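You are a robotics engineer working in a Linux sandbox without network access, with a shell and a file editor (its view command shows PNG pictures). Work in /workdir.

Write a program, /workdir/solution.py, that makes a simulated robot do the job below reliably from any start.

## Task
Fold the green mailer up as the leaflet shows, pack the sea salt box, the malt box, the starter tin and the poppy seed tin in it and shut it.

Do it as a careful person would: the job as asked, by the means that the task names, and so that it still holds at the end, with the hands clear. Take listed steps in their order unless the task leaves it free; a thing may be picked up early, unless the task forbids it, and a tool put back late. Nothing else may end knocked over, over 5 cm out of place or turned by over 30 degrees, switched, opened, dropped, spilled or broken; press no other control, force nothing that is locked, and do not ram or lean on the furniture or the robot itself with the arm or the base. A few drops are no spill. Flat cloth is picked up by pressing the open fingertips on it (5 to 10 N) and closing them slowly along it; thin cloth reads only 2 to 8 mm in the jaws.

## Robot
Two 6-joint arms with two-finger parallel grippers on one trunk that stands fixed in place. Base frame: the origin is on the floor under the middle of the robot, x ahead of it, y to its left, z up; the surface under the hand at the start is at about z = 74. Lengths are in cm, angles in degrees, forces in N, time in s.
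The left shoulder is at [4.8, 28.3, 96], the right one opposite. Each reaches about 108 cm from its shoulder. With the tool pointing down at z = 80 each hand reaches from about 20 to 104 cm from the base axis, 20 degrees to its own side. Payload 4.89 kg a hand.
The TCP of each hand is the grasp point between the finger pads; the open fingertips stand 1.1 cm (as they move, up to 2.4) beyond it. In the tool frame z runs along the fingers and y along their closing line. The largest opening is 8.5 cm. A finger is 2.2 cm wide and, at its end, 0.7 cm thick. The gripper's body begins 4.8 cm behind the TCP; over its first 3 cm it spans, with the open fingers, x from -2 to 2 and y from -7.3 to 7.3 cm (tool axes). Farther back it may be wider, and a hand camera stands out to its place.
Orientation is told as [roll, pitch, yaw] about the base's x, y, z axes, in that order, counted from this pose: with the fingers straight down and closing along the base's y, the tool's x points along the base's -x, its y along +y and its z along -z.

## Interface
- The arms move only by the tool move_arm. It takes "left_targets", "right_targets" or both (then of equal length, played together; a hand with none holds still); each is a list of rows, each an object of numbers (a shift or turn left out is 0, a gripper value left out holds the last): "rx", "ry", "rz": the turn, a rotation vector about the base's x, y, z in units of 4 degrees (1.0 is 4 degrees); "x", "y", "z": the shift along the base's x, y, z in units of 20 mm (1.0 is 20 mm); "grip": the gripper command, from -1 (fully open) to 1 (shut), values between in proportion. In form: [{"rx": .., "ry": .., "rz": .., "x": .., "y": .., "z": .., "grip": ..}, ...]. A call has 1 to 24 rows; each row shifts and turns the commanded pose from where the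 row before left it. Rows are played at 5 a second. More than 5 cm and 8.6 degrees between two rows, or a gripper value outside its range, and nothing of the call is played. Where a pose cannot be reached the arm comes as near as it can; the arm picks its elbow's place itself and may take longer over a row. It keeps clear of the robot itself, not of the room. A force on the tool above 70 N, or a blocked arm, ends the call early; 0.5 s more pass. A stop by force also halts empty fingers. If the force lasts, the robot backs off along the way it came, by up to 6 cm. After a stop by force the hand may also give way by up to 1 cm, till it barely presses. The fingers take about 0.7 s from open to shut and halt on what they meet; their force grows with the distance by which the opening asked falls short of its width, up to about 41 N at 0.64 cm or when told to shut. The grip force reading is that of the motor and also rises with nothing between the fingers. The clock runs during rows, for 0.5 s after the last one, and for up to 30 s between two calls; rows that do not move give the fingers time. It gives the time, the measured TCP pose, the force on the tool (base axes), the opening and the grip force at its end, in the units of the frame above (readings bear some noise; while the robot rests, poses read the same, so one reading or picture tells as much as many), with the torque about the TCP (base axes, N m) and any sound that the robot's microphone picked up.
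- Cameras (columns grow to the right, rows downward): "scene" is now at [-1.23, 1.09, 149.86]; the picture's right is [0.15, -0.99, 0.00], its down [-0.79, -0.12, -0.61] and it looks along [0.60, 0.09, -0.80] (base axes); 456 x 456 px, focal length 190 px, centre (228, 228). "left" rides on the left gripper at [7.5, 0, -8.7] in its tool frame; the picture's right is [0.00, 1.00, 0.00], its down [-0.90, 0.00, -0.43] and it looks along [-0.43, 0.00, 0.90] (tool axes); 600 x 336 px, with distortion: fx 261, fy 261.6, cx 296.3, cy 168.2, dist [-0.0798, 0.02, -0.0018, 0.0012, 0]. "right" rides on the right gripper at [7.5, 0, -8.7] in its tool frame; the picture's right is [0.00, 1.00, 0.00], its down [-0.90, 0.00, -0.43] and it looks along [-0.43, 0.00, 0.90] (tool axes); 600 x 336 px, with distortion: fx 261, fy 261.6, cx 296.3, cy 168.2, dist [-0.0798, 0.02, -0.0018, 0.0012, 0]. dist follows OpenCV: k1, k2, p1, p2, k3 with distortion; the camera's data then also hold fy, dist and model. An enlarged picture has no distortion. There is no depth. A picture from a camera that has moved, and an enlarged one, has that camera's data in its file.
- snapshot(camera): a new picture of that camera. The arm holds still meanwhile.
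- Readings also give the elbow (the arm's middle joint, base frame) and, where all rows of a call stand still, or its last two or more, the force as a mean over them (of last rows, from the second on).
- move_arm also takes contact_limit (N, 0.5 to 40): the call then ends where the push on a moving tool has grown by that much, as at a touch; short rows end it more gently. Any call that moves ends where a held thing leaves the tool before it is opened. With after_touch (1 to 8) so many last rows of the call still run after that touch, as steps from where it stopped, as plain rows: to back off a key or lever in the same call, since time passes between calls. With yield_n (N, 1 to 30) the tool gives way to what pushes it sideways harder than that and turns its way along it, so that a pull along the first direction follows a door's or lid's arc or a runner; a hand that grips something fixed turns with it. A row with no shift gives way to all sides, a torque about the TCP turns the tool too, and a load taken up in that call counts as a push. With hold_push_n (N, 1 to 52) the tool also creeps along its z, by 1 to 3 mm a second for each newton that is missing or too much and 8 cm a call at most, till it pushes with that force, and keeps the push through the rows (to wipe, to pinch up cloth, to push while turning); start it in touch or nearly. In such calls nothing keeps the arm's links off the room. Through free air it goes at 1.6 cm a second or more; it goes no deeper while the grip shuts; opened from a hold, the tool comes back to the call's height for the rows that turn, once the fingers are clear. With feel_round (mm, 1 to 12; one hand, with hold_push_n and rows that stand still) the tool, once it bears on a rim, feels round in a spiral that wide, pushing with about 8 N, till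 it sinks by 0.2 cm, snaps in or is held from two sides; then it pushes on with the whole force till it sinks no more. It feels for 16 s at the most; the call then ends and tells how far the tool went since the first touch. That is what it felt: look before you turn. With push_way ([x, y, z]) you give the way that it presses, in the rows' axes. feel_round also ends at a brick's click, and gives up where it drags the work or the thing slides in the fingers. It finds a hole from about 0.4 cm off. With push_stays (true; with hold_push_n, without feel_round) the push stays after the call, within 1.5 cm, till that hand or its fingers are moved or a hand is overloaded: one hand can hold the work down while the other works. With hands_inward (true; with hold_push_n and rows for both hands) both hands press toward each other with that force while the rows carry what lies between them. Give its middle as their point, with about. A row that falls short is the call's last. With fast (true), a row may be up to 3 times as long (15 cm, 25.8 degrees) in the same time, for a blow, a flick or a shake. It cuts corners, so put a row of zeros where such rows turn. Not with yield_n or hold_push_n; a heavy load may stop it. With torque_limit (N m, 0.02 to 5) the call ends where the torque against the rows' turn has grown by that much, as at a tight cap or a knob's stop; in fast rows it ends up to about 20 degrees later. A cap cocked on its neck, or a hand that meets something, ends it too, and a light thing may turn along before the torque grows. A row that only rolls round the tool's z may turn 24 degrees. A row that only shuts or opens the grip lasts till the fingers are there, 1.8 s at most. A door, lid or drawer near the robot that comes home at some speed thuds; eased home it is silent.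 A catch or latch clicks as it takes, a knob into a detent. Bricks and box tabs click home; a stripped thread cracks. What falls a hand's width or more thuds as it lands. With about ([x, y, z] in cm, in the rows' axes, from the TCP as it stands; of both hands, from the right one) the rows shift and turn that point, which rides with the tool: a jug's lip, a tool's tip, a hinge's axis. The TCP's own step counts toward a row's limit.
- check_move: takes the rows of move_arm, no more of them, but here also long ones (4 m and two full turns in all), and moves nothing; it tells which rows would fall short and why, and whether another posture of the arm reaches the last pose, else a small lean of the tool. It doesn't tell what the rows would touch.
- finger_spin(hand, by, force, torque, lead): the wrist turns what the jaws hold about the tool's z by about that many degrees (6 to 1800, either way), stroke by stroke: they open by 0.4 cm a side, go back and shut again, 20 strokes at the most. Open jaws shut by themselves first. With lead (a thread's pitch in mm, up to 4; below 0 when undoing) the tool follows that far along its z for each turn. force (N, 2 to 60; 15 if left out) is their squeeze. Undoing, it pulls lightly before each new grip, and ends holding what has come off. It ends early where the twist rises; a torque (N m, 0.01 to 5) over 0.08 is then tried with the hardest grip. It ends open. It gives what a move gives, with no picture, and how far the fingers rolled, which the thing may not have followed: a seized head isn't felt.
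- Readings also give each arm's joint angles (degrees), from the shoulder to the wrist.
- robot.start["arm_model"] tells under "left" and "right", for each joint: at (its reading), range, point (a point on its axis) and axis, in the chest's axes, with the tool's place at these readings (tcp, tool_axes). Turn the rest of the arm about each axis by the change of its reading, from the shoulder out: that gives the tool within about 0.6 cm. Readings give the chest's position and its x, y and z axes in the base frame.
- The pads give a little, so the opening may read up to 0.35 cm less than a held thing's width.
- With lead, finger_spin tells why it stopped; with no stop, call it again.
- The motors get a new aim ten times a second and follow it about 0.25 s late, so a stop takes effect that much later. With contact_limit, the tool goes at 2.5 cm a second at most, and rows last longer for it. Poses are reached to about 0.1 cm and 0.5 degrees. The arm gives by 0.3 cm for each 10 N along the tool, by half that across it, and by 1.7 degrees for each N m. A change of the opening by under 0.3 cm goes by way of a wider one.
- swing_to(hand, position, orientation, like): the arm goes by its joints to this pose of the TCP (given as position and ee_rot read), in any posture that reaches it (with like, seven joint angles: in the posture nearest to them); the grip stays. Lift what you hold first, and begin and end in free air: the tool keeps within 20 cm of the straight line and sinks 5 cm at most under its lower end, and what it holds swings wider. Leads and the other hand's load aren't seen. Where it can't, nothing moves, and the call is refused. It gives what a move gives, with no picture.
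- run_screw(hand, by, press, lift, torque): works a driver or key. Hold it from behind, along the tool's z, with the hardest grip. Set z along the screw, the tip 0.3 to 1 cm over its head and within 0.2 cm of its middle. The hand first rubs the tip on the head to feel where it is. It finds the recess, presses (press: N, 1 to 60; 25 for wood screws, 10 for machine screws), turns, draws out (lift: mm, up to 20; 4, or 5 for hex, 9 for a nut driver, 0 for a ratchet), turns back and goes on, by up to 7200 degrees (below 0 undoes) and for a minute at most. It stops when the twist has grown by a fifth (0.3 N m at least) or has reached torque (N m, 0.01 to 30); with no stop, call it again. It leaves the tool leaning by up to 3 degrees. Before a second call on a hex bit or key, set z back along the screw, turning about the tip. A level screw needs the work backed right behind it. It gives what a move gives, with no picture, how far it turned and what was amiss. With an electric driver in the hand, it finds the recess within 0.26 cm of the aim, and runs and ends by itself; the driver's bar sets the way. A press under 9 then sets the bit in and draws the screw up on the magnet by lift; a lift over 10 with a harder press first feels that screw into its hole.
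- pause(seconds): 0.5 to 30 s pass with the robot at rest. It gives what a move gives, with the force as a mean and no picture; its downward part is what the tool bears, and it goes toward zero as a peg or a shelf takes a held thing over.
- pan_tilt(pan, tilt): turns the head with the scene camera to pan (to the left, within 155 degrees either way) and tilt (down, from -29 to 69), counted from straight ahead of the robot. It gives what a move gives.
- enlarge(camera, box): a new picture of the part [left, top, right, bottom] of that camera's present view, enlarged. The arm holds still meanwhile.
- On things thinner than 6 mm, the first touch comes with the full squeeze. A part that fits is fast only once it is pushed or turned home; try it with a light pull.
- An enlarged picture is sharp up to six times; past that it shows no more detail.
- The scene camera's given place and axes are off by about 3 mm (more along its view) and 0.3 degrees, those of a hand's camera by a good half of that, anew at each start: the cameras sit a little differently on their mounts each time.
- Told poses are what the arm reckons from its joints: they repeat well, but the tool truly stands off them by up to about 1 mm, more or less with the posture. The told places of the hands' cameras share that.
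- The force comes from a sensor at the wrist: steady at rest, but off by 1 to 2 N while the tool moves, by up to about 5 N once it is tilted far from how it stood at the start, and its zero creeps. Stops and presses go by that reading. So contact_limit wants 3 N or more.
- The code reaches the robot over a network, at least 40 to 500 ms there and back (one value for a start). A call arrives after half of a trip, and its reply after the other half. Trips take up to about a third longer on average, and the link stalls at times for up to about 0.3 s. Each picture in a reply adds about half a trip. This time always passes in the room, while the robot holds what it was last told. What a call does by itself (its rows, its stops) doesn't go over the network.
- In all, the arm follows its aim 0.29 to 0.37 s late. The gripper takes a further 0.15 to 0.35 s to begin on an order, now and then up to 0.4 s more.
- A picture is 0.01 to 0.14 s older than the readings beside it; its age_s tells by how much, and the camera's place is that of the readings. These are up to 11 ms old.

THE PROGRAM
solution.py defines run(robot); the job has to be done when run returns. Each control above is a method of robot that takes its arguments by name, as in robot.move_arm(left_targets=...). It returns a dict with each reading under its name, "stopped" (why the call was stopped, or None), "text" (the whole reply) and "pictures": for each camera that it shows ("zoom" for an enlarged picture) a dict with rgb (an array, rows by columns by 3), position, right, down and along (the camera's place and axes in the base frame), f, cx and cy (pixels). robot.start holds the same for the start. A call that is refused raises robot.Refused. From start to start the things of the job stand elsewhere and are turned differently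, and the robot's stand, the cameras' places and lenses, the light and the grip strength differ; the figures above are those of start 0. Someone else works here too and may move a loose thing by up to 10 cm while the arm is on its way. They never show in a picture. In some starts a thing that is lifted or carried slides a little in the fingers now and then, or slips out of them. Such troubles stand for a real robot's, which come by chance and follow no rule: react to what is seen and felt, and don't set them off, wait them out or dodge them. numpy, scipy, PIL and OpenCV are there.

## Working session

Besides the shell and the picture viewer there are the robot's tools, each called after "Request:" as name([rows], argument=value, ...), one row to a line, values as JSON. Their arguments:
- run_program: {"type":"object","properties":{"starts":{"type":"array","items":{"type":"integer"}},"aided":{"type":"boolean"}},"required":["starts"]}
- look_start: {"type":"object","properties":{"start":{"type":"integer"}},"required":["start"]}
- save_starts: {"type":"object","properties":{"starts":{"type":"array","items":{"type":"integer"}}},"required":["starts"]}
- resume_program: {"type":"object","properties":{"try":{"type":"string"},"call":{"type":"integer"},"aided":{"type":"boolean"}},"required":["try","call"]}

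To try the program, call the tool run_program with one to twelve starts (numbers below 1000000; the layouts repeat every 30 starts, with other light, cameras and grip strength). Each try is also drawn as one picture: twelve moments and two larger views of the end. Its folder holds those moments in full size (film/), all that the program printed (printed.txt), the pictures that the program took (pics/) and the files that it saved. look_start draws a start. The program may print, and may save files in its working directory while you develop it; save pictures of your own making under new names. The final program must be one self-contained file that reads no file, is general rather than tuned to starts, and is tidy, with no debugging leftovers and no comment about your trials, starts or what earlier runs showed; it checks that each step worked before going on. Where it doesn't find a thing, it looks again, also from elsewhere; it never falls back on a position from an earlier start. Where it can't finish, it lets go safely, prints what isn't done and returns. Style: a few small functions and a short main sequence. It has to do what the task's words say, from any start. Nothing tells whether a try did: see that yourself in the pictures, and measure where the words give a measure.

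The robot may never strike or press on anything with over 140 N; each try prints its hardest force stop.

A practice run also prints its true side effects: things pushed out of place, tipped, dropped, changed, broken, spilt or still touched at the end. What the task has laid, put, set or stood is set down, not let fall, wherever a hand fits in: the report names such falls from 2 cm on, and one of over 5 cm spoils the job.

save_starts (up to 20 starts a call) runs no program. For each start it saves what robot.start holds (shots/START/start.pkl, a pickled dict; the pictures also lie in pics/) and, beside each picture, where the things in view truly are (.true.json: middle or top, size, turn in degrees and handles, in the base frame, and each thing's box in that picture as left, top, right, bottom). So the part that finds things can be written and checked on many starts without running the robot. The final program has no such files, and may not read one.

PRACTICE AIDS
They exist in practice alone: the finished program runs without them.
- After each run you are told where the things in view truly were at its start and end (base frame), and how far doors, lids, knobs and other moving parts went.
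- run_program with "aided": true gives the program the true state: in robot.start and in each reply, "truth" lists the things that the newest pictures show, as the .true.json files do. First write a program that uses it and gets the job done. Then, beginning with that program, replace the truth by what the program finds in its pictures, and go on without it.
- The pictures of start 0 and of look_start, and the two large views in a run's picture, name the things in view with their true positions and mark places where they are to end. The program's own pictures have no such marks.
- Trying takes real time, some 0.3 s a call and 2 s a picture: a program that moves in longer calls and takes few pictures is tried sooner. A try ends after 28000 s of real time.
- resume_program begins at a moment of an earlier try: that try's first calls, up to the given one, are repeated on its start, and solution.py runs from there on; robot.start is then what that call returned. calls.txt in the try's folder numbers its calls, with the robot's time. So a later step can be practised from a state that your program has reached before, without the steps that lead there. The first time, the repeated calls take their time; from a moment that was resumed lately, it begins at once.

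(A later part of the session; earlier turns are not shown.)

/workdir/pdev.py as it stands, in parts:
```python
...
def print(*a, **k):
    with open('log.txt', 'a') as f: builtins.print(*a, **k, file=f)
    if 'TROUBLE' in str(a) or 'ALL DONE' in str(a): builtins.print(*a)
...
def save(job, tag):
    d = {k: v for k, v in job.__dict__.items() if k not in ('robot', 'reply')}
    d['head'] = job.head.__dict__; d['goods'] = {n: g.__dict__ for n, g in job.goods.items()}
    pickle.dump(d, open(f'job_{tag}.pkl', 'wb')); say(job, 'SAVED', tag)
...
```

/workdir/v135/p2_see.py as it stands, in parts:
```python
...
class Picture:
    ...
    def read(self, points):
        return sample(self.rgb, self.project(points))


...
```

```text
truly, at the start (base frame, cm): green mailer middle [85.7, -5.0, 74.1], turned 73.0 degrees; sea salt box middle [75.3, 26.0, 74.9], turned 34.0 degrees; green mailer inside top [85.4, -4.9, 74.3], turned 73.0 degrees; malt box middle [87.8, -38.1, 74.9], turned 120.0 degrees; starter tin middle [86.8, 38.4, 74.9], turned 79.0 degrees; poppy seed tin middle [72.0, -31.9, 74.9], turned -73.0 degrees; green mailer right lid wing middle [72.8, 10.0, 74.1], turned to 0.0 degrees (shut 90.0, open 0.0); green mailer tuck flap middle [62.2, 2.3, 74.1], turned to -0.0 degrees (shut 90.0, open 0.0); green mailer left lid wing middle [66.6, -10.0, 74.1], turned to 0.0 degrees (shut 90.0, open 0.0); blue handle middle [70.9, 46.0, 77.0], turned 0.0 degrees; green mailer left back ear middle [74.4, -13.4, 74.1], turned to 0.0 degrees (shut 90.0, open 0.0); green mailer left inner wall middle [80.0, -23.2, 74.1], turned to 0.0 degrees (shut 90.0, open 0.0); green mailer left wall top middle [81.0, -20.1, 74.1], turned to 0.0 degrees (shut 90.0, open 0.0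); green mailer lid middle [69.7, 0.0, 74.1], turned to -0.0 degrees (shut 90.0, open 0.0); green mailer left outer wall middle [82.0, -16.8, 74.1], turned to -0.0 degrees (shut 90.0, open 0.0); green mailer right back ear middle [81.2, 8.3, 74.1], turned to 0.0 degrees (shut 90.0, open 0.0)
truly, at the end (base frame, cm): green mailer middle [73.8, 0.0, 74.1], turned -90.0 degrees; sea salt box middle [73.6, 3.0, 75.2], turned 1.0 degrees; green mailer inside top [74.2, 0.0, 74.3], turned -90.0 degrees; malt box middle [73.7, -2.9, 75.2], turned -179.0 degrees; starter tin middle [73.5, 3.3, 77.1], turned 104.0 degrees; green mailer left wall top middle [73.7, 9.0, 80.3], turned to 81.8 degrees (shut 90.0, open 0.0); green mailer right wall top middle [73.8, -9.0, 80.3], turned to 82.4 degrees (shut 90.0, open 0.0); green mailer left front ear middle [70.7, 9.0, 77.1], turned to 89.5 degrees (shut 90.0, open 0.0); green mailer right front ear middle [70.7, -9.0, 77.1], turned to 89.5 degrees (shut 90.0, open 0.0); green mailer left outer wall middle [73.7, 9.4, 77.2], turned to 89.6 degrees (shut 90.0, open 0.0); blue handle middle [70.9, 46.0, 77.0], turned 0.0 degrees; green mailer right outer wall middle [73.8, -9.3, 77.2], turned to 89.6 degrees (shut 90.0, open 0.0); green mailer left inner wall middle [73.7, 8.6, 77.3], turned to 97.5 degrees (shut 90.0, open 0.0); green mailer left lid wing middle [73.8, 8.2, 77.8], turned to 89.0 degrees (shut 90.0, open 0.0); green mailer right inner wall middle [73.8, -8.6, 77.3], turned to 96.9 degrees (shut 90.0, open 0.0); green mailer right lid wing middle [73.9, -8.1, 77.8], turned to 92.6 degrees (shut 90.0, open 0.0)
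truly, parts that move: green mailer right lid wing turns from 90 (shut) to 0 (open) degrees: 0 at the start, -0.2 to 164.3 on the way, 92.6 at the end; green mailer tuck flap turns from 90 (shut) to 0 (open) degrees: -0 at the start, -0 to 113 on the way, 88.3 at the end; green mailer left lid wing turns from 90 (shut) to 0 (open) degrees: 0 at the start, 0 to 156.9 on the way, 89 at the end; green mailer left back ear turns from 90 (shut) to 0 (open) degrees: 0 at the start, -66.8 to 159.5 on the way, 89.5 at the end; green mailer left inner wall turns from 90 (shut) to 0 (open) degrees: 0 at the start, 0 to 109.5 on the way, 97.5 at the end; green mailer left wall top turns from 90 (shut) to 0 (open) degrees: 0 at the start, -0.6 to 99.2 on the way, 81.8 at the end; green mailer lid turns from 90 (shut) to 0 (open) degrees: -0 at the start, -5.1 to 91.9 on the way, 91.3 at the end; green mailer left outer wall turns from 90 (shut) to 0 (open) degrees: -0 at the start, -0 to 90.3 on the way, 89.6 at the end
The mailer is folded, packed and shut.

start 898: the program ran to its end; ended at 713 s after 354 calls; force stops 0; side effects: none; picture: runs/135_start898/film.png
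truly, at the start (base frame, cm): green mailer middle [74.0, -5.9, 74.1], turned -97.0 degrees; sea salt box middle [75.9, 22.7, 74.9], turned -135.0 degrees; green mailer inside top [74.4, -6.0, 74.3], turned -97.0 degrees; malt box middle [66.8, -32.4, 74.9], turned -148.0 degrees; starter tin middle [65.5, 18.7, 74.9], turned -141.0 degrees; poppy seed tin middle [82.7, -35.9, 74.9], turned 76.0 degrees; green mailer right front ear middle [64.3, -16.1, 74.1], turned to -0.0 degrees (shut 90.0, open 0.0); green mailer right inner wall middle [71.6, -24.9, 74.1], turned to 0.0 degrees (shut 90.0, open 0.0); green mailer right wall top middle [72.0, -21.6, 74.1], turned to 0.0 degrees (shut 90.0, open 0.0); green mailer right outer wall middle [72.4, -18.2, 74.1], turned to -0.0 degrees (shut 90.0, open 0.0); green mailer front wall middle [65.6, -4.9, 74.1], turned to 0.0 degrees (shut 90.0, open 0.0); blue handle middle [70.9, 41.0, 77.0], turned 0.0 degrees; green mailer left front ear middle [67.1, 6.4, 74.1], turned to -0.0 degrees (shut 90.0, open 0.0); green mailer right back ear middle [80.8, -18.2, 74.1], turned to 0.0 degrees (shut 90.0, open 0.0); green mailer left inner wall middle [76.4, 13.1, 74.1], turned to 0.0 degrees (shut 90.0, open 0.0); green mailer left wall top middle [75.9, 9.8, 74.1], turned to 0.0 degrees (shut 90.0, open 0.0)
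truly, at the end (base frame, cm): green mailer middle [73.3, -7.5, 74.1], turned -90.0 degrees; sea salt box middle [73.2, -4.7, 75.2], turned 178.0 degrees; green mailer inside top [73.7, -7.5, 74.3], turned -90.0 degrees; malt box middle [73.4, -10.6, 75.2], turned -180.0 degrees; starter tin middle [73.3, -4.2, 77.1], turned -143.0 degrees; poppy seed tin middle [73.4, -11.2, 77.1], turned 71.0 degrees; green mailer left wall top middle [73.2, 1.5, 80.3], turned to 82.4 degrees (shut 90.0, open 0.0); green mailer right wall top middle [73.3, -16.6, 80.3], turned to 82.1 degrees (shut 90.0, open 0.0); green mailer left front ear middle [70.2, 1.5, 77.1], turned to 89.5 degrees (shut 90.0, open 0.0); green mailer left outer wall middle [73.2, 1.8, 77.2], turned to 89.6 degrees (shut 90.0, open 0.0); green mailer right front ear middle [70.3, -16.6, 77.1], turned to 89.5 degrees (shut 90.0, open 0.0); green mailer left inner wall middle [73.2, 1.1, 77.3], turned to 96.9 degrees (shut 90.0, open 0.0); green mailer left lid wing middle [73.3, 0.7, 77.8], turned to 89.0 degrees (shut 90.0, open 0.0); green mailer right outer wall middle [73.3, -16.9, 77.2], turned to 89.6 degrees (shut 90.0, open 0.0); green mailer right inner wall middle [73.3, -16.2, 77.3], turned to 97.2 degrees (shut 90.0, open 0.0); green mailer right lid wing middle [73.4, -15.7, 77.8], turned to 92.1 degrees (shut 90.0, open 0.0)
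truly, parts that move: green mailer right front ear turns from 90 (shut) to 0 (open) degrees: -0 at the start, -0 to 166.3 on the way, 89.5 at the end; green mailer right inner wall turns from 90 (shut) to 0 (open) degrees: 0 at the start, 0 to 108.7 on the way, 97.2 at the end; green mailer right wall top turns from 90 (shut) to 0 (open) degrees: 0 at the start, 0 to 98.9 on the way, 82.1 at the end; green mailer right outer wall turns from 90 (shut) to 0 (open) degrees: -0 at the start, -0 to 90.3 on the way, 89.6 at the end; green mailer front wall turns from 90 (shut) to 0 (open) degrees: 0 at the start, -3 to 90.1 on the way, 89.2 at the end; green mailer left front ear turns from 90 (shut) to 0 (open) degrees: -0 at the start, -0 to 167.8 on the way, 89.5 at the end; green mailer right back ear turns from 90 (shut) to 0 (open) degrees: 0 at the start, -70.8 to 157.6 on the way, 89.5 at the end; green mailer left inner wall turns from 90 (shut) to 0 (open) degrees: 0 at the start, 0 to 99.3 on the way, 96.9 at the end
The mailer is folded, packed and shut.

start 905: the program ran to its end; ended at 683 s after 353 calls; force stops 0; side effects: none; picture: runs/135_start905/film.png
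truly, at the start (base frame, cm): green mailer middle [75.9, 2.0, 74.1], turned -75.0 degrees; sea salt box middle [83.9, 36.1, 74.9], turned -171.0 degrees; green mailer inside top [76.3, 2.1, 74.3], turned -75.0 degrees; malt box middle [95.8, -15.6, 74.9], turned 5.0 degrees; starter tin middle [86.7, 26.1, 74.9], turned -40.0 degrees; poppy seed tin middle [68.4, -27.1, 74.9], turned 114.0 degrees; blue handle middle [70.9, 46.0, 77.0], turned 0.0 degrees; red handle middle [80.9, 45.0, 77.0], turned 0.0 degrees; yellow handle middle [69.9, 54.5, 77.0], turned 0.0 degrees; green handle middle [79.9, 53.5, 77.0], turned 0.0 degrees; carrying post middle [91.4, 51.0, 80.8], turned -90.0 degrees; green mailer left inner wall middle [71.0, 20.5, 74.1], turned to 0.0 degrees (shut 90.0, open 0.0); green mailer left wall top middle [71.8, 17.3, 74.1], turned to 0.0 degrees (shut 90.0, open 0.0); green mailer right front ear middle [70.8, -11.1, 74.1], turned to -0.0 degrees (shut 90.0, open 0.0); small stand middle [91.4, 51.0, 75.3], turned -90.0 degrees; green mailer right inner wall middle [80.9, -16.4, 74.1], turned to 0.0 degrees (shut 90.0, open 0.0)
truly, at the end (base frame, cm): green mailer middle [75.0, 0.0, 74.1], turned -92.0 degrees; sea salt box middle [75.3, 2.8, 75.2], turned 180.0 degrees; green mailer inside top [75.4, 0.0, 74.3], turned -92.0 degrees; malt box middle [75.5, -3.0, 75.2], turned 1.0 degrees; starter tin middle [75.3, 3.5, 77.1], turned -37.0 degrees; green mailer left wall top middle [75.3, 9.0, 80.2], turned to 93.8 degrees (shut 90.0, open 0.0); green mailer right wall top middle [74.8, -9.0, 80.3], turned to 82.9 degrees (shut 90.0, open 0.0); green mailer left front ear middle [72.2, 9.1, 77.1], turned to 89.5 degrees (shut 90.0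, open 0.0); blue handle middle [70.9, 46.0, 77.0], turned 0.0 degrees; green mailer right front ear middle [71.7, -8.9, 77.1], turned to 89.5 degrees (shut 90.0, open 0.0); green mailer left outer wall middle [75.3, 9.4, 77.2], turned to 89.6 degrees (shut 90.0, open 0.0); green mailer right outer wall middle [74.7, -9.3, 77.2], turned to 89.6 degrees (shut 90.0, open 0.0); green mailer left inner wall middle [75.3, 8.6, 77.2], turned to 85.5 degrees (shut 90.0, open 0.0); green mailer left lid wing middle [75.3, 8.2, 77.8], turned to 89.0 degrees (shut 90.0, open 0.0); green mailer right inner wall middle [74.8, -8.6, 77.3], turned to 96.4 degrees (shut 90.0, open 0.0); green mailer right lid wing middle [74.9, -8.1, 77.8], turned to 92.9 degrees (shut 90.0, open 0.0)
truly, parts that move: green mailer left inner wall turns from 90 (shut) to 0 (open) degrees: 0 at the start, 0 to 109.9 on the way, 85.5 at the end; green mailer left wall top turns from 90 (shut) to 0 (open) degrees: 0 at the start, 0 to 99.3 on the way, 93.8 at the end; green mailer right front ear turns from 90 (shut) to 0 (open) degrees: -0 at the start, -0 to 166.5 on the way, 89.5 at the end; green mailer right inner wall turns from 90 (shut) to 0 (open) degrees: 0 at the start, 0 to 109.5 on the way, 96.4 at the end; green mailer left front ear turns from 90 (shut) to 0 (open) degrees: -0 at the start, -0 to 168.2 on the way, 89.5 at the end; green mailer left outer wall turns from 90 (shut) to 0 (open) degrees: -0 at the start, -0 to 90.4 on the way, 89.6 at the end; green mailer left back ear turns from 90 (shut) to 0 (open) degrees: 0 at the start, -62.1 to 159.3 on the way, 89.5 at the end; green mailer back wall turns from 90 (shut) to 0 (open) degrees: -0 at the start, -0.2 to 158.9 on the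 way, 91.3 at the end
The mailer is folded, packed and shut.

start 912: the program ran to its end; ended at 746 s after 426 calls; force stops 0; side effects: none; picture: runs/135_start912/film.png
truly, at the start (base frame, cm): green mailer middle [75.8, -6.8, 74.1], turned -73.0 degrees; sea salt box middle [90.3, 31.8, 74.9], turned -17.0 degrees; green mailer inside top [76.2, -6.7, 74.3], turned -73.0 degrees; malt box middle [93.1, -22.8, 74.9], turned -101.0 degrees; starter tin middle [86.2, 21.4, 74.9], turned 146.0 degrees; poppy seed tin middle [104.4, -22.3, 74.9], turned 45.0 degrees; green mailer left inner wall middle [70.1, 11.5, 74.1], turned to 0.0 degrees (shut 90.0, open 0.0); green mailer left front ear middle [64.5, 1.6, 74.1], turned to -0.0 degrees (shut 90.0, open 0.0); green mailer front wall middle [67.8, -9.3, 74.1], turned to 0.0 degrees (shut 90.0, open 0.0); green mailer right front ear middle [71.3, -20.1, 74.1], turned to -0.0 degrees (shut 90.0, open 0.0); green mailer left wall top middle [71.1, 8.3, 74.1], turned to 0.0 degrees (shut 90.0, open 0.0); green mailer left outer wall middle [72.1, 5.1, 74.1], turned to -0.0 degrees (shut 90.0, open 0.0); green mailer right outer wall middle [79.6, -18.6, 74.1], turned to -0.0 degrees (shut 90.0, open 0.0); green mailer right wall top middle [80.6, -21.8, 74.1], turned to 0.0 degrees (shut 90.0, open 0.0); green mailer left back ear middle [80.4, 6.6, 74.1], turned to 0.0 degrees (shut 90.0, open 0.0); green mailer right inner wall middle [81.6, -25.0, 74.1], turned to 0.0 degrees (shut 90.0, open 0.0)
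truly, at the end (base frame, cm): green mailer middle [79.3, -4.7, 74.1], turned -89.0 degrees; sea salt box middle [79.3, -1.4, 75.2], turned 1.0 degrees; green mailer inside top [79.7, -4.7, 74.3], turned -89.0 degrees; malt box middle [79.6, -7.6, 75.2], turned -177.0 degrees; starter tin middle [79.1, -1.3, 77.1], turned 148.0 degrees; green mailer left wall top middle [79.1, 4.3, 80.2], turned to 93.9 degrees (shut 90.0, open 0.0); green mailer right wall top middle [79.5, -13.7, 80.3], turned to 81.9 degrees (shut 90.0, open 0.0); green mailer left front ear middle [76.0, 4.3, 77.1], turned to 89.5 degrees (shut 90.0, open 0.0); green mailer right front ear middle [76.4, -13.8, 77.1], turned to 89.5 degrees (shut 90.0, open 0.0); green mailer left outer wall middle [79.1, 4.7, 77.2], turned to 89.6 degrees (shut 90.0, open 0.0); blue handle middle [75.9, 41.0, 77.0], turned 0.0 degrees; green mailer right outer wall middle [79.5, -14.0, 77.2], turned to 89.6 degrees (shut 90.0, open 0.0); green mailer left inner wall middle [79.1, 4.0, 77.2], turned to 85.5 degrees (shut 90.0, open 0.0); green mailer left lid wing middle [79.2, 3.6, 77.8], turned to 89.0 degrees (shut 90.0, open 0.0); green mailer right inner wall middle [79.5, -13.3, 77.3], turned to 97.3 degrees (shut 90.0, open 0.0); green mailer right lid wing middle [79.5, -12.8, 77.8], turned to 92.2 degrees (shut 90.0, open 0.0)
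truly, parts that move: green mailer left inner wall turns from 90 (shut) to 0 (open) degrees: 0 at the start, 0 to 101.6 on the way, 85.5 at the end; green mailer left front ear turns from 90 (shut) to 0 (open) degrees: -0 at the start, -0 to 166.1 on the way, 89.5 at the end; green mailer front wall turns from 90 (shut) to 0 (open) degrees: 0 at the start, -3 to 89.8 on the way, 89.2 at the end; green mailer right front ear turns from 90 (shut) to 0 (open) degrees: -0 at the start, -0 to 165.2 on the way, 89.5 at the end; green mailer left wall top turns from 90 (shut) to 0 (open) degrees: 0 at the start, -0.6 to 98.2 on the way, 93.9 at the end; green mailer left outer wall turns from 90 (shut) to 0 (open) degrees: -0 at the start, -0 to 89.8 on the way, 89.6 at the end; green mailer right outer wall turns from 90 (shut) to 0 (open) degrees: -0 at the start, -0 to 90 on the way, 89.6 at the end; green mailer right wall top turns from 90 (shut) to 0 (open) degrees: 0 at the start, 0 to 98.3 on the way, 81.9 at the end
The mailer is folded, packed and shut.

start 919: the program ran to its end; ended at 619 s after 321 calls; force stops 0; side effects: none; picture: runs/135_start919/film.png
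truly, at the start (base frame, cm): green mailer middle [72.4, 3.3, 74.1], turned -94.0 degrees; sea salt box middle [83.5, 29.2, 74.9], turned 42.0 degrees; green mailer inside top [72.8, 3.3, 74.3], turned -94.0 degrees; malt box middle [65.0, -24.7, 74.9], turned -3.0 degrees; starter tin middle [75.7, 32.9, 74.9], turned 174.0 degrees; poppy seed tin middle [87.2, -34.1, 74.9], turned -67.0 degrees; green mailer left front ear middle [64.9, 15.3, 74.1], turned to -0.0 degrees (shut 90.0, open 0.0); green mailer left inner wall middle [73.7, 22.4, 74.1], turned to 0.0 degrees (shut 90.0, open 0.0); green mailer left wall top middle [73.5, 19.1, 74.1], turned to 0.0 degrees (shut 90.0, open 0.0); blue handle middle [70.9, 46.0, 77.0], turned 0.0 degrees; green mailer left outer wall middle [73.3, 15.7, 74.1], turned to -0.0 degrees (shut 90.0, open 0.0); green mailer right inner wall middle [71.1, -15.7, 74.1], turned to 0.0 degrees (shut 90.0, open 0.0); green mailer right wall top middle [71.3, -12.4, 74.1], turned to 0.0 degrees (shut 90.0, open 0.0); red handle middle [80.9, 45.0, 77.0], turned 0.0 degrees; green mailer front wall middle [64.0, 3.9, 74.1], turned to 0.0 degrees (shut 90.0, open 0.0); green mailer right front ear middle [63.3, -7.4, 74.1], turned to -0.0 degrees (shut 90.0, open 0.0)
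truly, at the end (base frame, cm): green mailer middle [73.5, 2.1, 74.1], turned -92.0 degrees; sea salt box middle [74.1, 5.4, 75.2], turned -1.0 degrees; green mailer inside top [73.9, 2.1, 74.3], turned -92.0 degrees; malt box middle [73.7, -0.8, 75.2], turned -2.0 degrees; starter tin middle [74.1, 5.6, 77.1], turned 170.0 degrees; poppy seed tin middle [73.5, -1.4, 77.1], turned -65.0 degrees; blue handle middle [70.9, 46.0, 77.0], turned 0.0 degrees; green mailer left wall top middle [73.8, 11.2, 80.3], turned to 84.3 degrees (shut 90.0, open 0.0); green mailer right wall top middle [73.2, -6.9, 80.3], turned to 82.4 degrees (shut 90.0, open 0.0); green mailer left front ear middle [70.8, 11.2, 77.1], turned to 89.5 degrees (shut 90.0, open 0.0); green mailer right front ear middle [70.2, -6.8, 77.1], turned to 89.5 degrees (shut 90.0, open 0.0); green mailer left outer wall middle [73.8, 11.5, 77.2], turned to 89.6 degrees (shut 90.0, open 0.0); green mailer right outer wall middle [73.2, -7.2, 77.2], turned to 89.6 degrees (shut 90.0, open 0.0); green mailer left inner wall middle [73.8, 10.8, 77.3], turned to 95.0 degrees (shut 90.0, open 0.0); green mailer left lid wing middle [73.9, 10.4, 77.8], turned to 89.0 degrees (shut 90.0, open 0.0); green mailer right inner wall middle [73.3, -6.5, 77.3], turned to 96.9 degrees (shut 90.0, open 0.0)
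truly, parts that move: green mailer left front ear turns from 90 (shut) to 0 (open) degrees: -0 at the start, -0 to 167.3 on the way, 89.5 at the end; green mailer left inner wall turns from 90 (shut) to 0 (open) degrees: 0 at the start, 0 to 100.1 on the way, 95 at the end; green mailer left wall top turns from 90 (shut) to 0 (open) degrees: 0 at the start, 0 to 98.9 on the way, 84.3 at the end; green mailer left outer wall turns from 90 (shut) to 0 (open) degrees: -0 at the start, -0 to 90.2 on the way, 89.6 at the end; green mailer right inner wall turns from 90 (shut) to 0 (open) degrees: 0 at the start, 0 to 108.8 on the way, 96.9 at the end; green mailer right wall top turns from 90 (shut) to 0 (open) degrees: 0 at the start, -0.6 to 98.7 on the way, 82.4 at the end; green mailer front wall turns from 90 (shut) to 0 (open) degrees: 0 at the start, -2.7 to 89.9 on the way, 89.2 at the end; green mailer right front ear turns from 90 (shut) to 0 (open) degrees: -0 at the start, -0 to 167 on the way, 89.5 at the end
The mailer is folded, packed and shut.

start 926: the program ran to its end; ended at 748 s after 348 calls; force stops 0; side effects: none; picture: runs/135_start926/film.png
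truly, at the start (base frame, cm): green mailer middle [76.0, -4.7, 74.1], turned -45.0 degrees; sea salt box middle [72.7, 16.8, 74.9], turned 142.0 degrees; green mailer inside top [76.3, -4.5, 74.3], turned -45.0 degrees; malt box middle [68.8, -30.6, 74.9], turned -175.0 degrees; starter tin middle [67.4, 43.4, 74.9], turned -42.0 degrees; poppy seed tin middle [81.5, -35.3, 74.9], turned -63.0 degrees; blue t-shirt middle [74.7, -58.5, 76.2], its own corners (two of the hem, then the upper outer ends) [[79.8, -56.2, 74.3], [74.3, -59.1, 74.2], [71.5, -52.3, 74.1], [79.1, -70.0, 74.1]], the middle of its top edge [70.2, -62.0, 74.2], 22% lying open; green mailer right front ear middle [78.2, -18.7, 74.1], turned to -0.0 degrees (shut 90.0, open 0.0); green mailer left inner wall middle [62.5, 8.7, 74.1], turned to 0.0 degrees (shut 90.0, open 0.0); green mailer left wall top middle [64.8, 6.4, 74.1], turned to -0.0 degrees (shut 90.0, open 0.0); green mailer front wall middle [70.1, -10.7, 74.1], turned to 0.0 degrees (shut 90.0, open 0.0); green mailer right inner wall middle [89.6, -18.2, 74.1], turned to 0.0 degrees (shut 90.0, open 0.0); green mailer right wall top middle [87.2, -15.9, 74.1], turned to 0.0 degrees (shut 90.0, open 0.0); green mailer left back ear middle [73.8, 9.2, 74.1], turned to 0.0 degrees (shut 90.0, open 0.0); green mailer right outer wall middle [84.8, -13.5, 74.1], turned to -0.0 degrees (shut 90.0, open 0.0); green mailer left lid wing middle [80.5, 14.5, 74.1], turned to 0.0 degrees (shut 90.0, open 0.0)
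truly, at the end (base frame, cm): green mailer middle [73.5, -0.4, 74.1], turned -95.0 degrees; sea salt box middle [73.6, 2.5, 75.2], turned 175.0 degrees; green mailer inside top [73.9, -0.4, 74.3], turned -95.0 degrees; malt box middle [73.4, -3.1, 75.2], turned 175.0 degrees; starter tin middle [73.6, 3.3, 77.1], turned -77.0 degrees; poppy seed tin middle [73.1, -3.6, 77.1], turned -63.0 degrees; green mailer left wall top middle [74.3, 8.6, 80.3], turned to 82.7 degrees (shut 90.0, open 0.0); green mailer right wall top middle [72.7, -9.4, 80.3], turned to 82.6 degrees (shut 90.0, open 0.0); green mailer left front ear middle [71.2, 8.9, 77.1], turned to 89.5 degrees (shut 90.0, open 0.0); green mailer right front ear middle [69.6, -9.1, 77.1], turned to 89.5 degrees (shut 90.0, open 0.0); green mailer left outer wall middle [74.3, 8.9, 77.2], turned to 89.6 degrees (shut 90.0, open 0.0); green mailer right outer wall middle [72.6, -9.7, 77.2], turned to 89.6 degrees (shut 90.0, open 0.0); green mailer left inner wall middle [74.2, 8.2, 77.3], turned to 96.6 degrees (shut 90.0, open 0.0); green mailer left lid wing middle [74.3, 7.8, 77.8], turned to 89.0 degrees (shut 90.0, open 0.0); green mailer right inner wall middle [72.7, -9.0, 77.3], turned to 96.7 degrees (shut 90.0, open 0.0); green mailer right lid wing middle [72.8, -8.4, 77.8], turned to 92.7 degrees (shut 90.0, open 0.0)
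truly, parts that move: green mailer right front ear turns from 90 (shut) to 0 (open) degrees: -0 at the start, -0 to 167 on the way, 89.5 at the end; green mailer left inner wall turns from 90 (shut) to 0 (open) degrees: 0 at the start, 0 to 109.9 on the way, 96.6 at the end; green mailer left wall top turns from 90 (shut) to 0 (open) degrees: -0 at the start, -0 to 99 on the way, 82.7 at the end; green mailer front wall turns from 90 (shut) to 0 (open) degrees: 0 at the start, -2.9 to 89.8 on the way, 89.2 at the end; green mailer right inner wall turns from 90 (shut) to 0 (open) degrees: 0 at the start, 0 to 109.6 on the way, 96.7 at the end; green mailer right wall top turns from 90 (shut) to 0 (open) degrees: 0 at the start, -0.5 to 99.2 on the way, 82.6 at the end; green mailer left back ear turns from 90 (shut) to 0 (open) degrees: 0 at the start, -72.3 to 161.8 on the way, 89.5 at the end; green mailer right outer wall turns from 90 (shut) to 0 (open) degrees: -0 at the start, -0 to 90.3 on the way, 89.6 at the end
The mailer is folded, packed and shut.
```

```bash
cd /workdir && for r in runs/135_*; do echo $r $(ls $r/pics | grep -c zoom.png) L$(ls $r/pics | grep -c left.png) R$(ls $r/pics | grep -c right.png) "$(ls $r/pics | grep png | sed 's/.png//; s/^[0-9]*_//' | cut -c1 | tr -d '\n')"; done; ls runs/135_start849/film
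python3 - <<'EOF'
import glob, numpy as np
from PIL import Image, ImageDraw
A, B = [], []
for r in sorted(glob.glob('/workdir/runs/135_*')):
    z = sorted(glob.glob(r + '/pics/*_zoom.png'))
    for L, f in ((A, z[-7]), (B, z[-1])):
        im = Image.open(f).convert('RGB'); w, h = im.size
        im = im.crop((int(.12*w), int(.12*h), int(.88*w), int(.88*h))).resize((320, 320))
        ImageDraw.Draw(im).text((4, 4), r[-3:], fill=(255, 0, 0)); L.append(np.array(im))
for L, n in ((A, 'm_packed135.png'), (B, 'm_end135.png')):
    Image.fromarray(np.vstack([np.hstack(L[i:i+4]) for i in (0, 4, 8)])).save('/workdir/' + n)
EOF
```

```text
runs/135_start849 59 L9 R11 lrsszllzzzzrrzzzzzzzzzzzzzzzzzzzzzzzzzzzzzzllzlzzzzrrzrzzzzllzlzzzzrrzrzzzzzzzrzr
runs/135_start856 55 L9 R11 lrsszrrzzzzllzzzzzzzzzzzzzzzzzzzzzzzzzzllzlzzzzrrzrzzzzllzlzzzzrrzrzzzzzzzrzr
runs/135_start863 59 L7 R13 lrsszrrzzzzrrzzzzzzzzzzzzzzzzzzzzzzzzzzzzzzllzlzzzzrrzrzzzzllzlzzzzrrzrzzzzzzzrzr
runs/135_start870 55 L11 R9 lrsszllzzzzllzzzzzzzzzzzzzzzzzzzzzzzzzzllzlzzzzrrzrzzzzllzlzzzzrrzrzzzzzzzrzr
runs/135_start877 62 L9 R13 lrsszllzzzzrrzzzrrzzzzzzzzzzzzzzzzzzzzzzzzzzzzzzllzlzzzzrrzrzzzzllzlzzzzrrzrzzzzzzzrzr
runs/135_start884 55 L9 R11 lrsszllzzzzrrzzzzzzzzzzzzzzzzzzzzzzzzzzllzlzzzzrrzrzzzzllzlzzzzrrzrzzzzzzzrzr
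runs/135_start891 59 L9 R11 lrsszrrzzzzllzzzzzzzzzzzzzzzzzzzzzzzzzzzzzzllzlzzzzrrzrzzzzllzlzzzzrrzrzzzzzzzrzr
runs/135_start898 58 L9 R13 lrsszrrzzzzrrzzzzzzzllzzzzzzzzzzzzzzzzzzzzzzllzlzzzzrrzrzzzzllzlzzzzrrzrzzzzzzzrzr
runs/135_start905 58 L9 R13 lrsszllzzzzrrzzzrrzzzzzzzzzzzzzzzzzzzzzzzzzzllzlzzzzrrzrzzzzllzlzzzzrrzrzzzzzzzrzr
runs/135_start912 62 L7 R15 lrsszrrzzzzrrzzzzzzzzzzzzzzzzzzzzzzzzzzzzzzllzlzzzzrrzrzzzzllzlzzzzrrzzzrrzrzzzzzzzrzr
runs/135_start919 52 L9 R10 lrsszllzzzzzzzzzzzzzzzzzzzzzzzzzzzllzlzzzzrrzrzzzzllzlzzzzrrrzrzzzzzzzrzr
runs/135_start926 59 L9 R11 lrsszrrzzzzllzzzzzzzzzzzzzzzzzzzzzzzzzzzzzzllzlzzzzrrzrzzzzllzlzzzzrrzrzzzzzzzrzr
00_0s.png
01_22s.png
02_59s.png
03_86s.png
04_116s.png
05_169s.png
06_218s.png
07_308s.png
08_383s.png
09_475s.png
10_661s.png
11_712s.png
```

View /workdir/m_packed135.png

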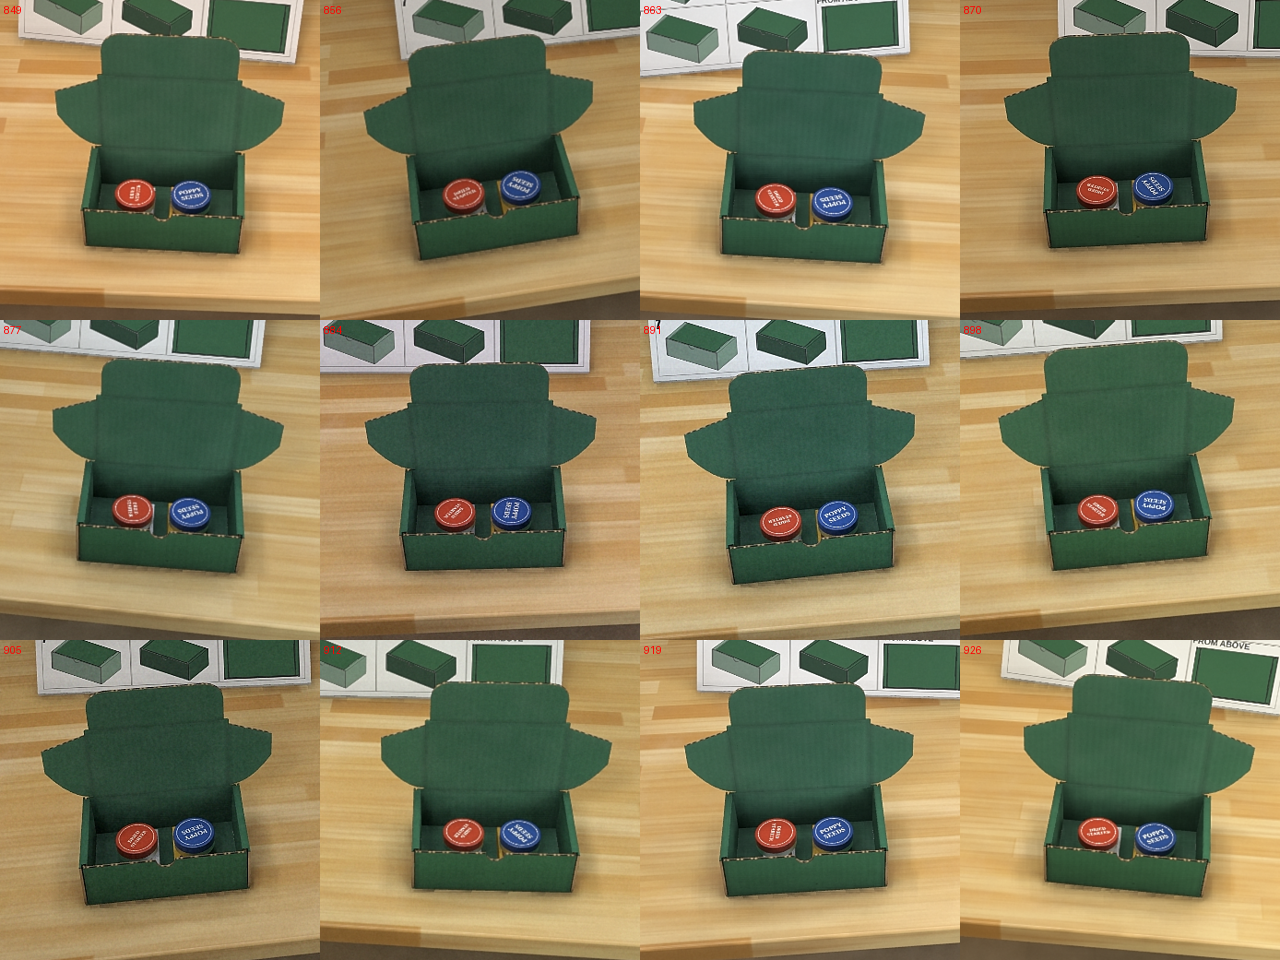

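```bash
cd /workdir && python3 - <<'EOF'
import glob, numpy as np
from PIL import Image, ImageDraw
B = []
for r in sorted(glob.glob('/workdir/runs/135_*')):
    f = sorted(glob.glob(r + '/pics/*_right.png'))[-1]
    im = Image.open(f).convert('RGB').resize((400, 224))
    ImageDraw.Draw(im).text((4, 4), r[-3:], fill=(255, 0, 0)); B.append(np.array(im))
Image.fromarray(np.vstack([np.hstack(B[i:i+3]) for i in (0, 3, 6, 9)])).save('/workdir/m.png')
EOF
ls runs/135_start912/pics/*.png | tail -24 | xargs -n1 basename | tr '\n' ' '; echo; ls runs/135_start919/pics/*.png | tail -18 | xargs -n1 basename | tr '\n' ' '
```

```text
304_left.png 307_zoom.png 309_zoom.png 310_zoom.png 311_zoom.png 345_right.png 377_right.png 387_zoom.png 388_zoom.png 389_zoom.png 393_right.png 397_right.png 401_zoom.png 411_right.png 414_zoom.png 416_zoom.png 423_zoom.png 428_zoom.png 432_zoom.png 442_zoom.png 458_zoom.png 461_right.png 464_zoom.png 472_right.png 
273_zoom.png 274_zoom.png 275_zoom.png 279_right.png 283_right.png 287_right.png 292_zoom.png 301_right.png 305_zoom.png 307_zoom.png 313_zoom.png 319_zoom.png 323_zoom.png 333_zoom.png 349_zoom.png 352_right.png 356_zoom.png 363_right.png 
```

View /workdir/m_end135.png

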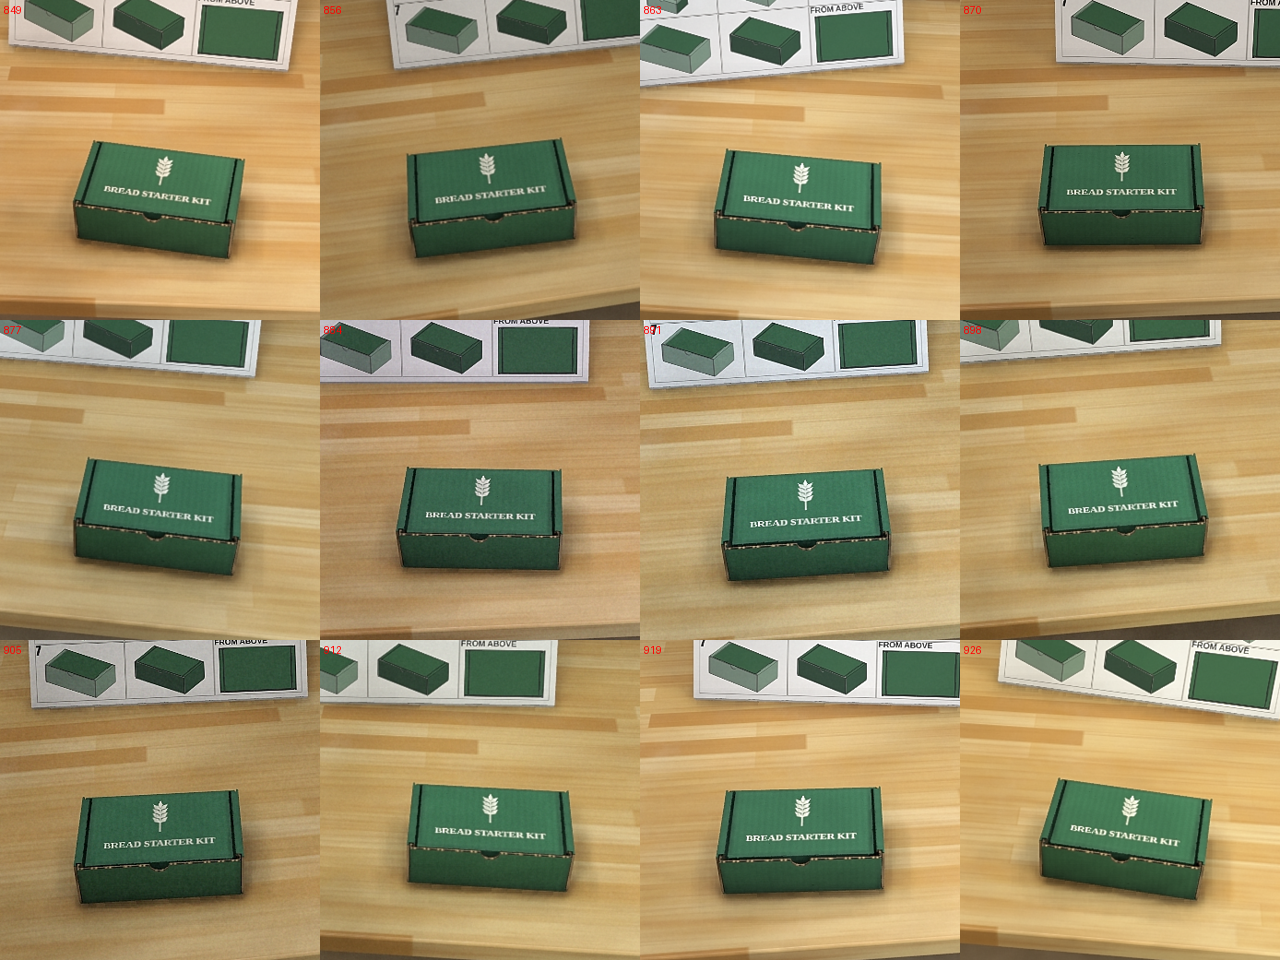

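View /workdir/m.png

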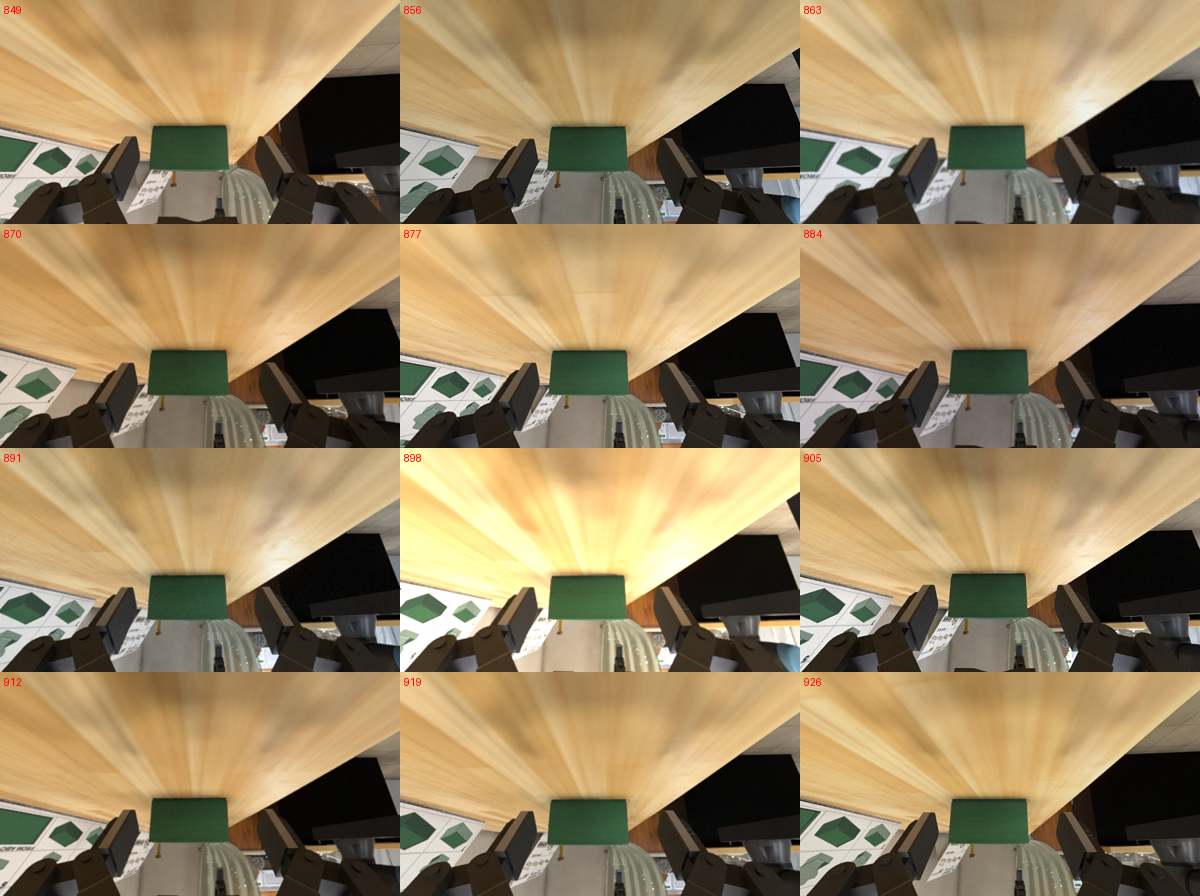

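```bash
cd /workdir && python3 - <<'EOF'
import glob, numpy as np
from PIL import Image, ImageDraw
F = [f'runs/135_start912/pics/{n}.png' for n in ('311_zoom', '345_right', '377_right', '389_zoom', '393_right', '397_right')] + [f'runs/135_start919/pics/{n}.png' for n in ('279_right', '283_right', '287_right')]
B = []
for f in F:
    im = Image.open(f).convert('RGB'); im.thumbnail((420, 300)); c = Image.new('RGB', (420, 300)); c.paste(im)
    ImageDraw.Draw(c).text((4, 4), f[14:17] + ' ' + f.split('/')[-1], fill=(255, 0, 0)); B.append(np.array(c))
Image.fromarray(np.vstack([np.hstack(B[i:i+3]) for i in (0, 3, 6)])).save('m.png')
EOF
python3 - <<'EOF'
# timeline of 912's poppy pick
L = open('/workdir/runs/135_start912/calls.txt').read().split('\n')
print(' | '.join(l for l in L[262:362] if 'check_move' not in l))
EOF
```

```text
263 511.3 s snapshot | 264 515.9 s move_arm | 265 518.3 s move_arm | 266 518.4 s enlarge | 267 520.0 s move_arm | 268 520.1 s enlarge | 269 520.5 s enlarge | 270 520.8 s enlarge | 300 530.8 s move_arm | 301 532.2 s move_arm | 302 533.4 s move_arm | 303 533.6 s snapshot | 333 538.9 s move_arm | 334 540.1 s move_arm | 335 540.2 s snapshot | 336 542.8 s move_arm | 337 545.0 s move_arm | 338 548.3 s move_arm | 339 551.1 s move_arm | 340 552.9 s move_arm | 341 554.4 s move_arm | 342 558.2 s move_arm | 343 560.4 s move_arm | 344 560.6 s enlarge | 345 560.9 s enlarge | 346 561.2 s enlarge | 348 566.5 s move_arm | 349 567.8 s move_arm | 350 567.9 s snapshot | 352 569.4 s move_arm | 353 570.6 s move_arm | 354 570.8 s snapshot | 355 573.3 s move_arm | 356 575.6 s move_arm | 357 578.4 s move_arm | 358 578.6 s enlarge | 359 581.6 s move_arm | 360 585.8 s move_arm | 361 588.0 s move_arm | 362 589.9 s move_arm
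```

View /workdir/m.png

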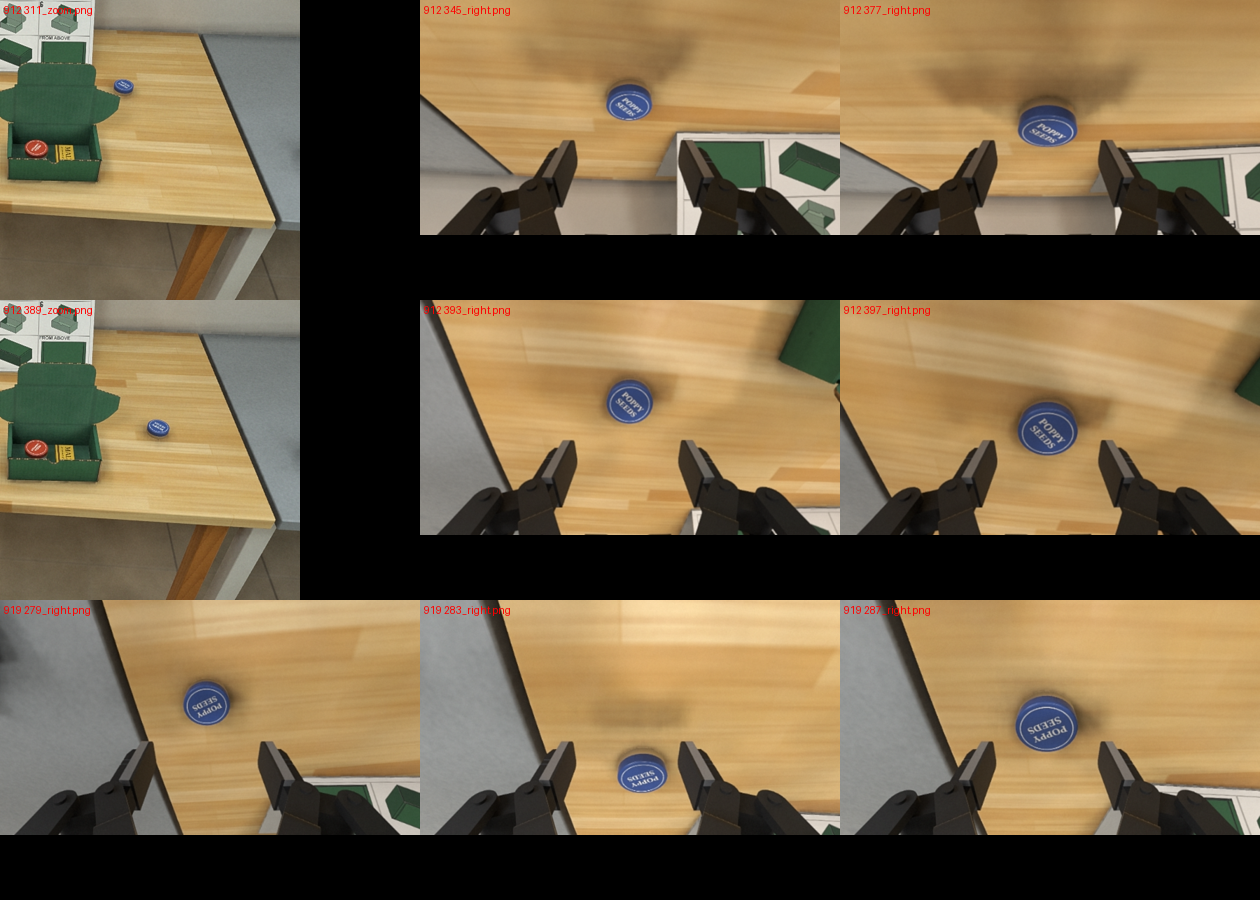

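```bash
cd /workdir && python3 - <<'EOF'
import glob, re
for r in sorted(glob.glob('runs/135_*')):
    C = [l.split() for l in open(r + '/calls.txt') if l.strip()]
    out = []
    for i, c in enumerate(C):
        if c[-1] == 'snapshot' and 12 < i and float(c[1]) < 260:
            j = i + 1; d = []
            while C[j][-1] == 'move_arm': d.append(round(float(C[j][1]) - float(C[j-1][1]), 1)); j += 1
            if C[j][-1] == 'enlarge': out.append((c[1], d))
    print(r[-3:], out)
EOF
cmp solution.py final_135.py && cmp solution.py runs/135_start849/solution.py && echo same
```

```text
849 [('35.9', [2.5, 2.2, 2.6, 2.9, 2.5, 1.4, 3.0])]
856 [('38.6', [2.5, 1.8, 4.7, 2.8, 1.4, 1.3, 3.1])]
863 [('35.2', [2.5, 2.2, 1.5, 2.9, 1.6, 1.3, 2.4])]
870 [('36.0', [2.5, 2.0, 1.4, 2.9, 1.6, 1.3, 2.2])]
877 [('45.2', [2.6, 2.2, 5.1, 2.8, 1.7, 1.4, 2.7]), ('75.5', [2.5, 2.0, 3.2, 3.0, 2.3, 1.5, 2.2])]
884 [('38.8', [2.6, 2.1, 4.4, 3.0, 1.5, 1.4, 2.5])]
891 [('35.7', [2.5, 2.1, 1.7, 2.9, 1.5, 1.4, 2.6])]
898 [('36.0', [2.6, 2.2, 1.8, 2.9, 1.6, 1.5, 2.1]), ('88.6', [2.5, 2.2, 1.3, 3.1, 1.9, 1.4, 2.4])]
905 [('35.8', [2.5, 2.1, 2.9, 2.7, 1.6, 1.3, 3.1]), ('62.2', [2.4, 2.1, 1.1, 2.9, 1.7, 1.4, 2.1])]
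912 [('39.0', [2.6, 2.0, 4.4, 2.9, 1.6, 1.5, 3.1])]
919 []
926 [('40.2', [2.8, 2.3, 3.8, 3.0, 1.8, 1.5, 3.4])]
same
```

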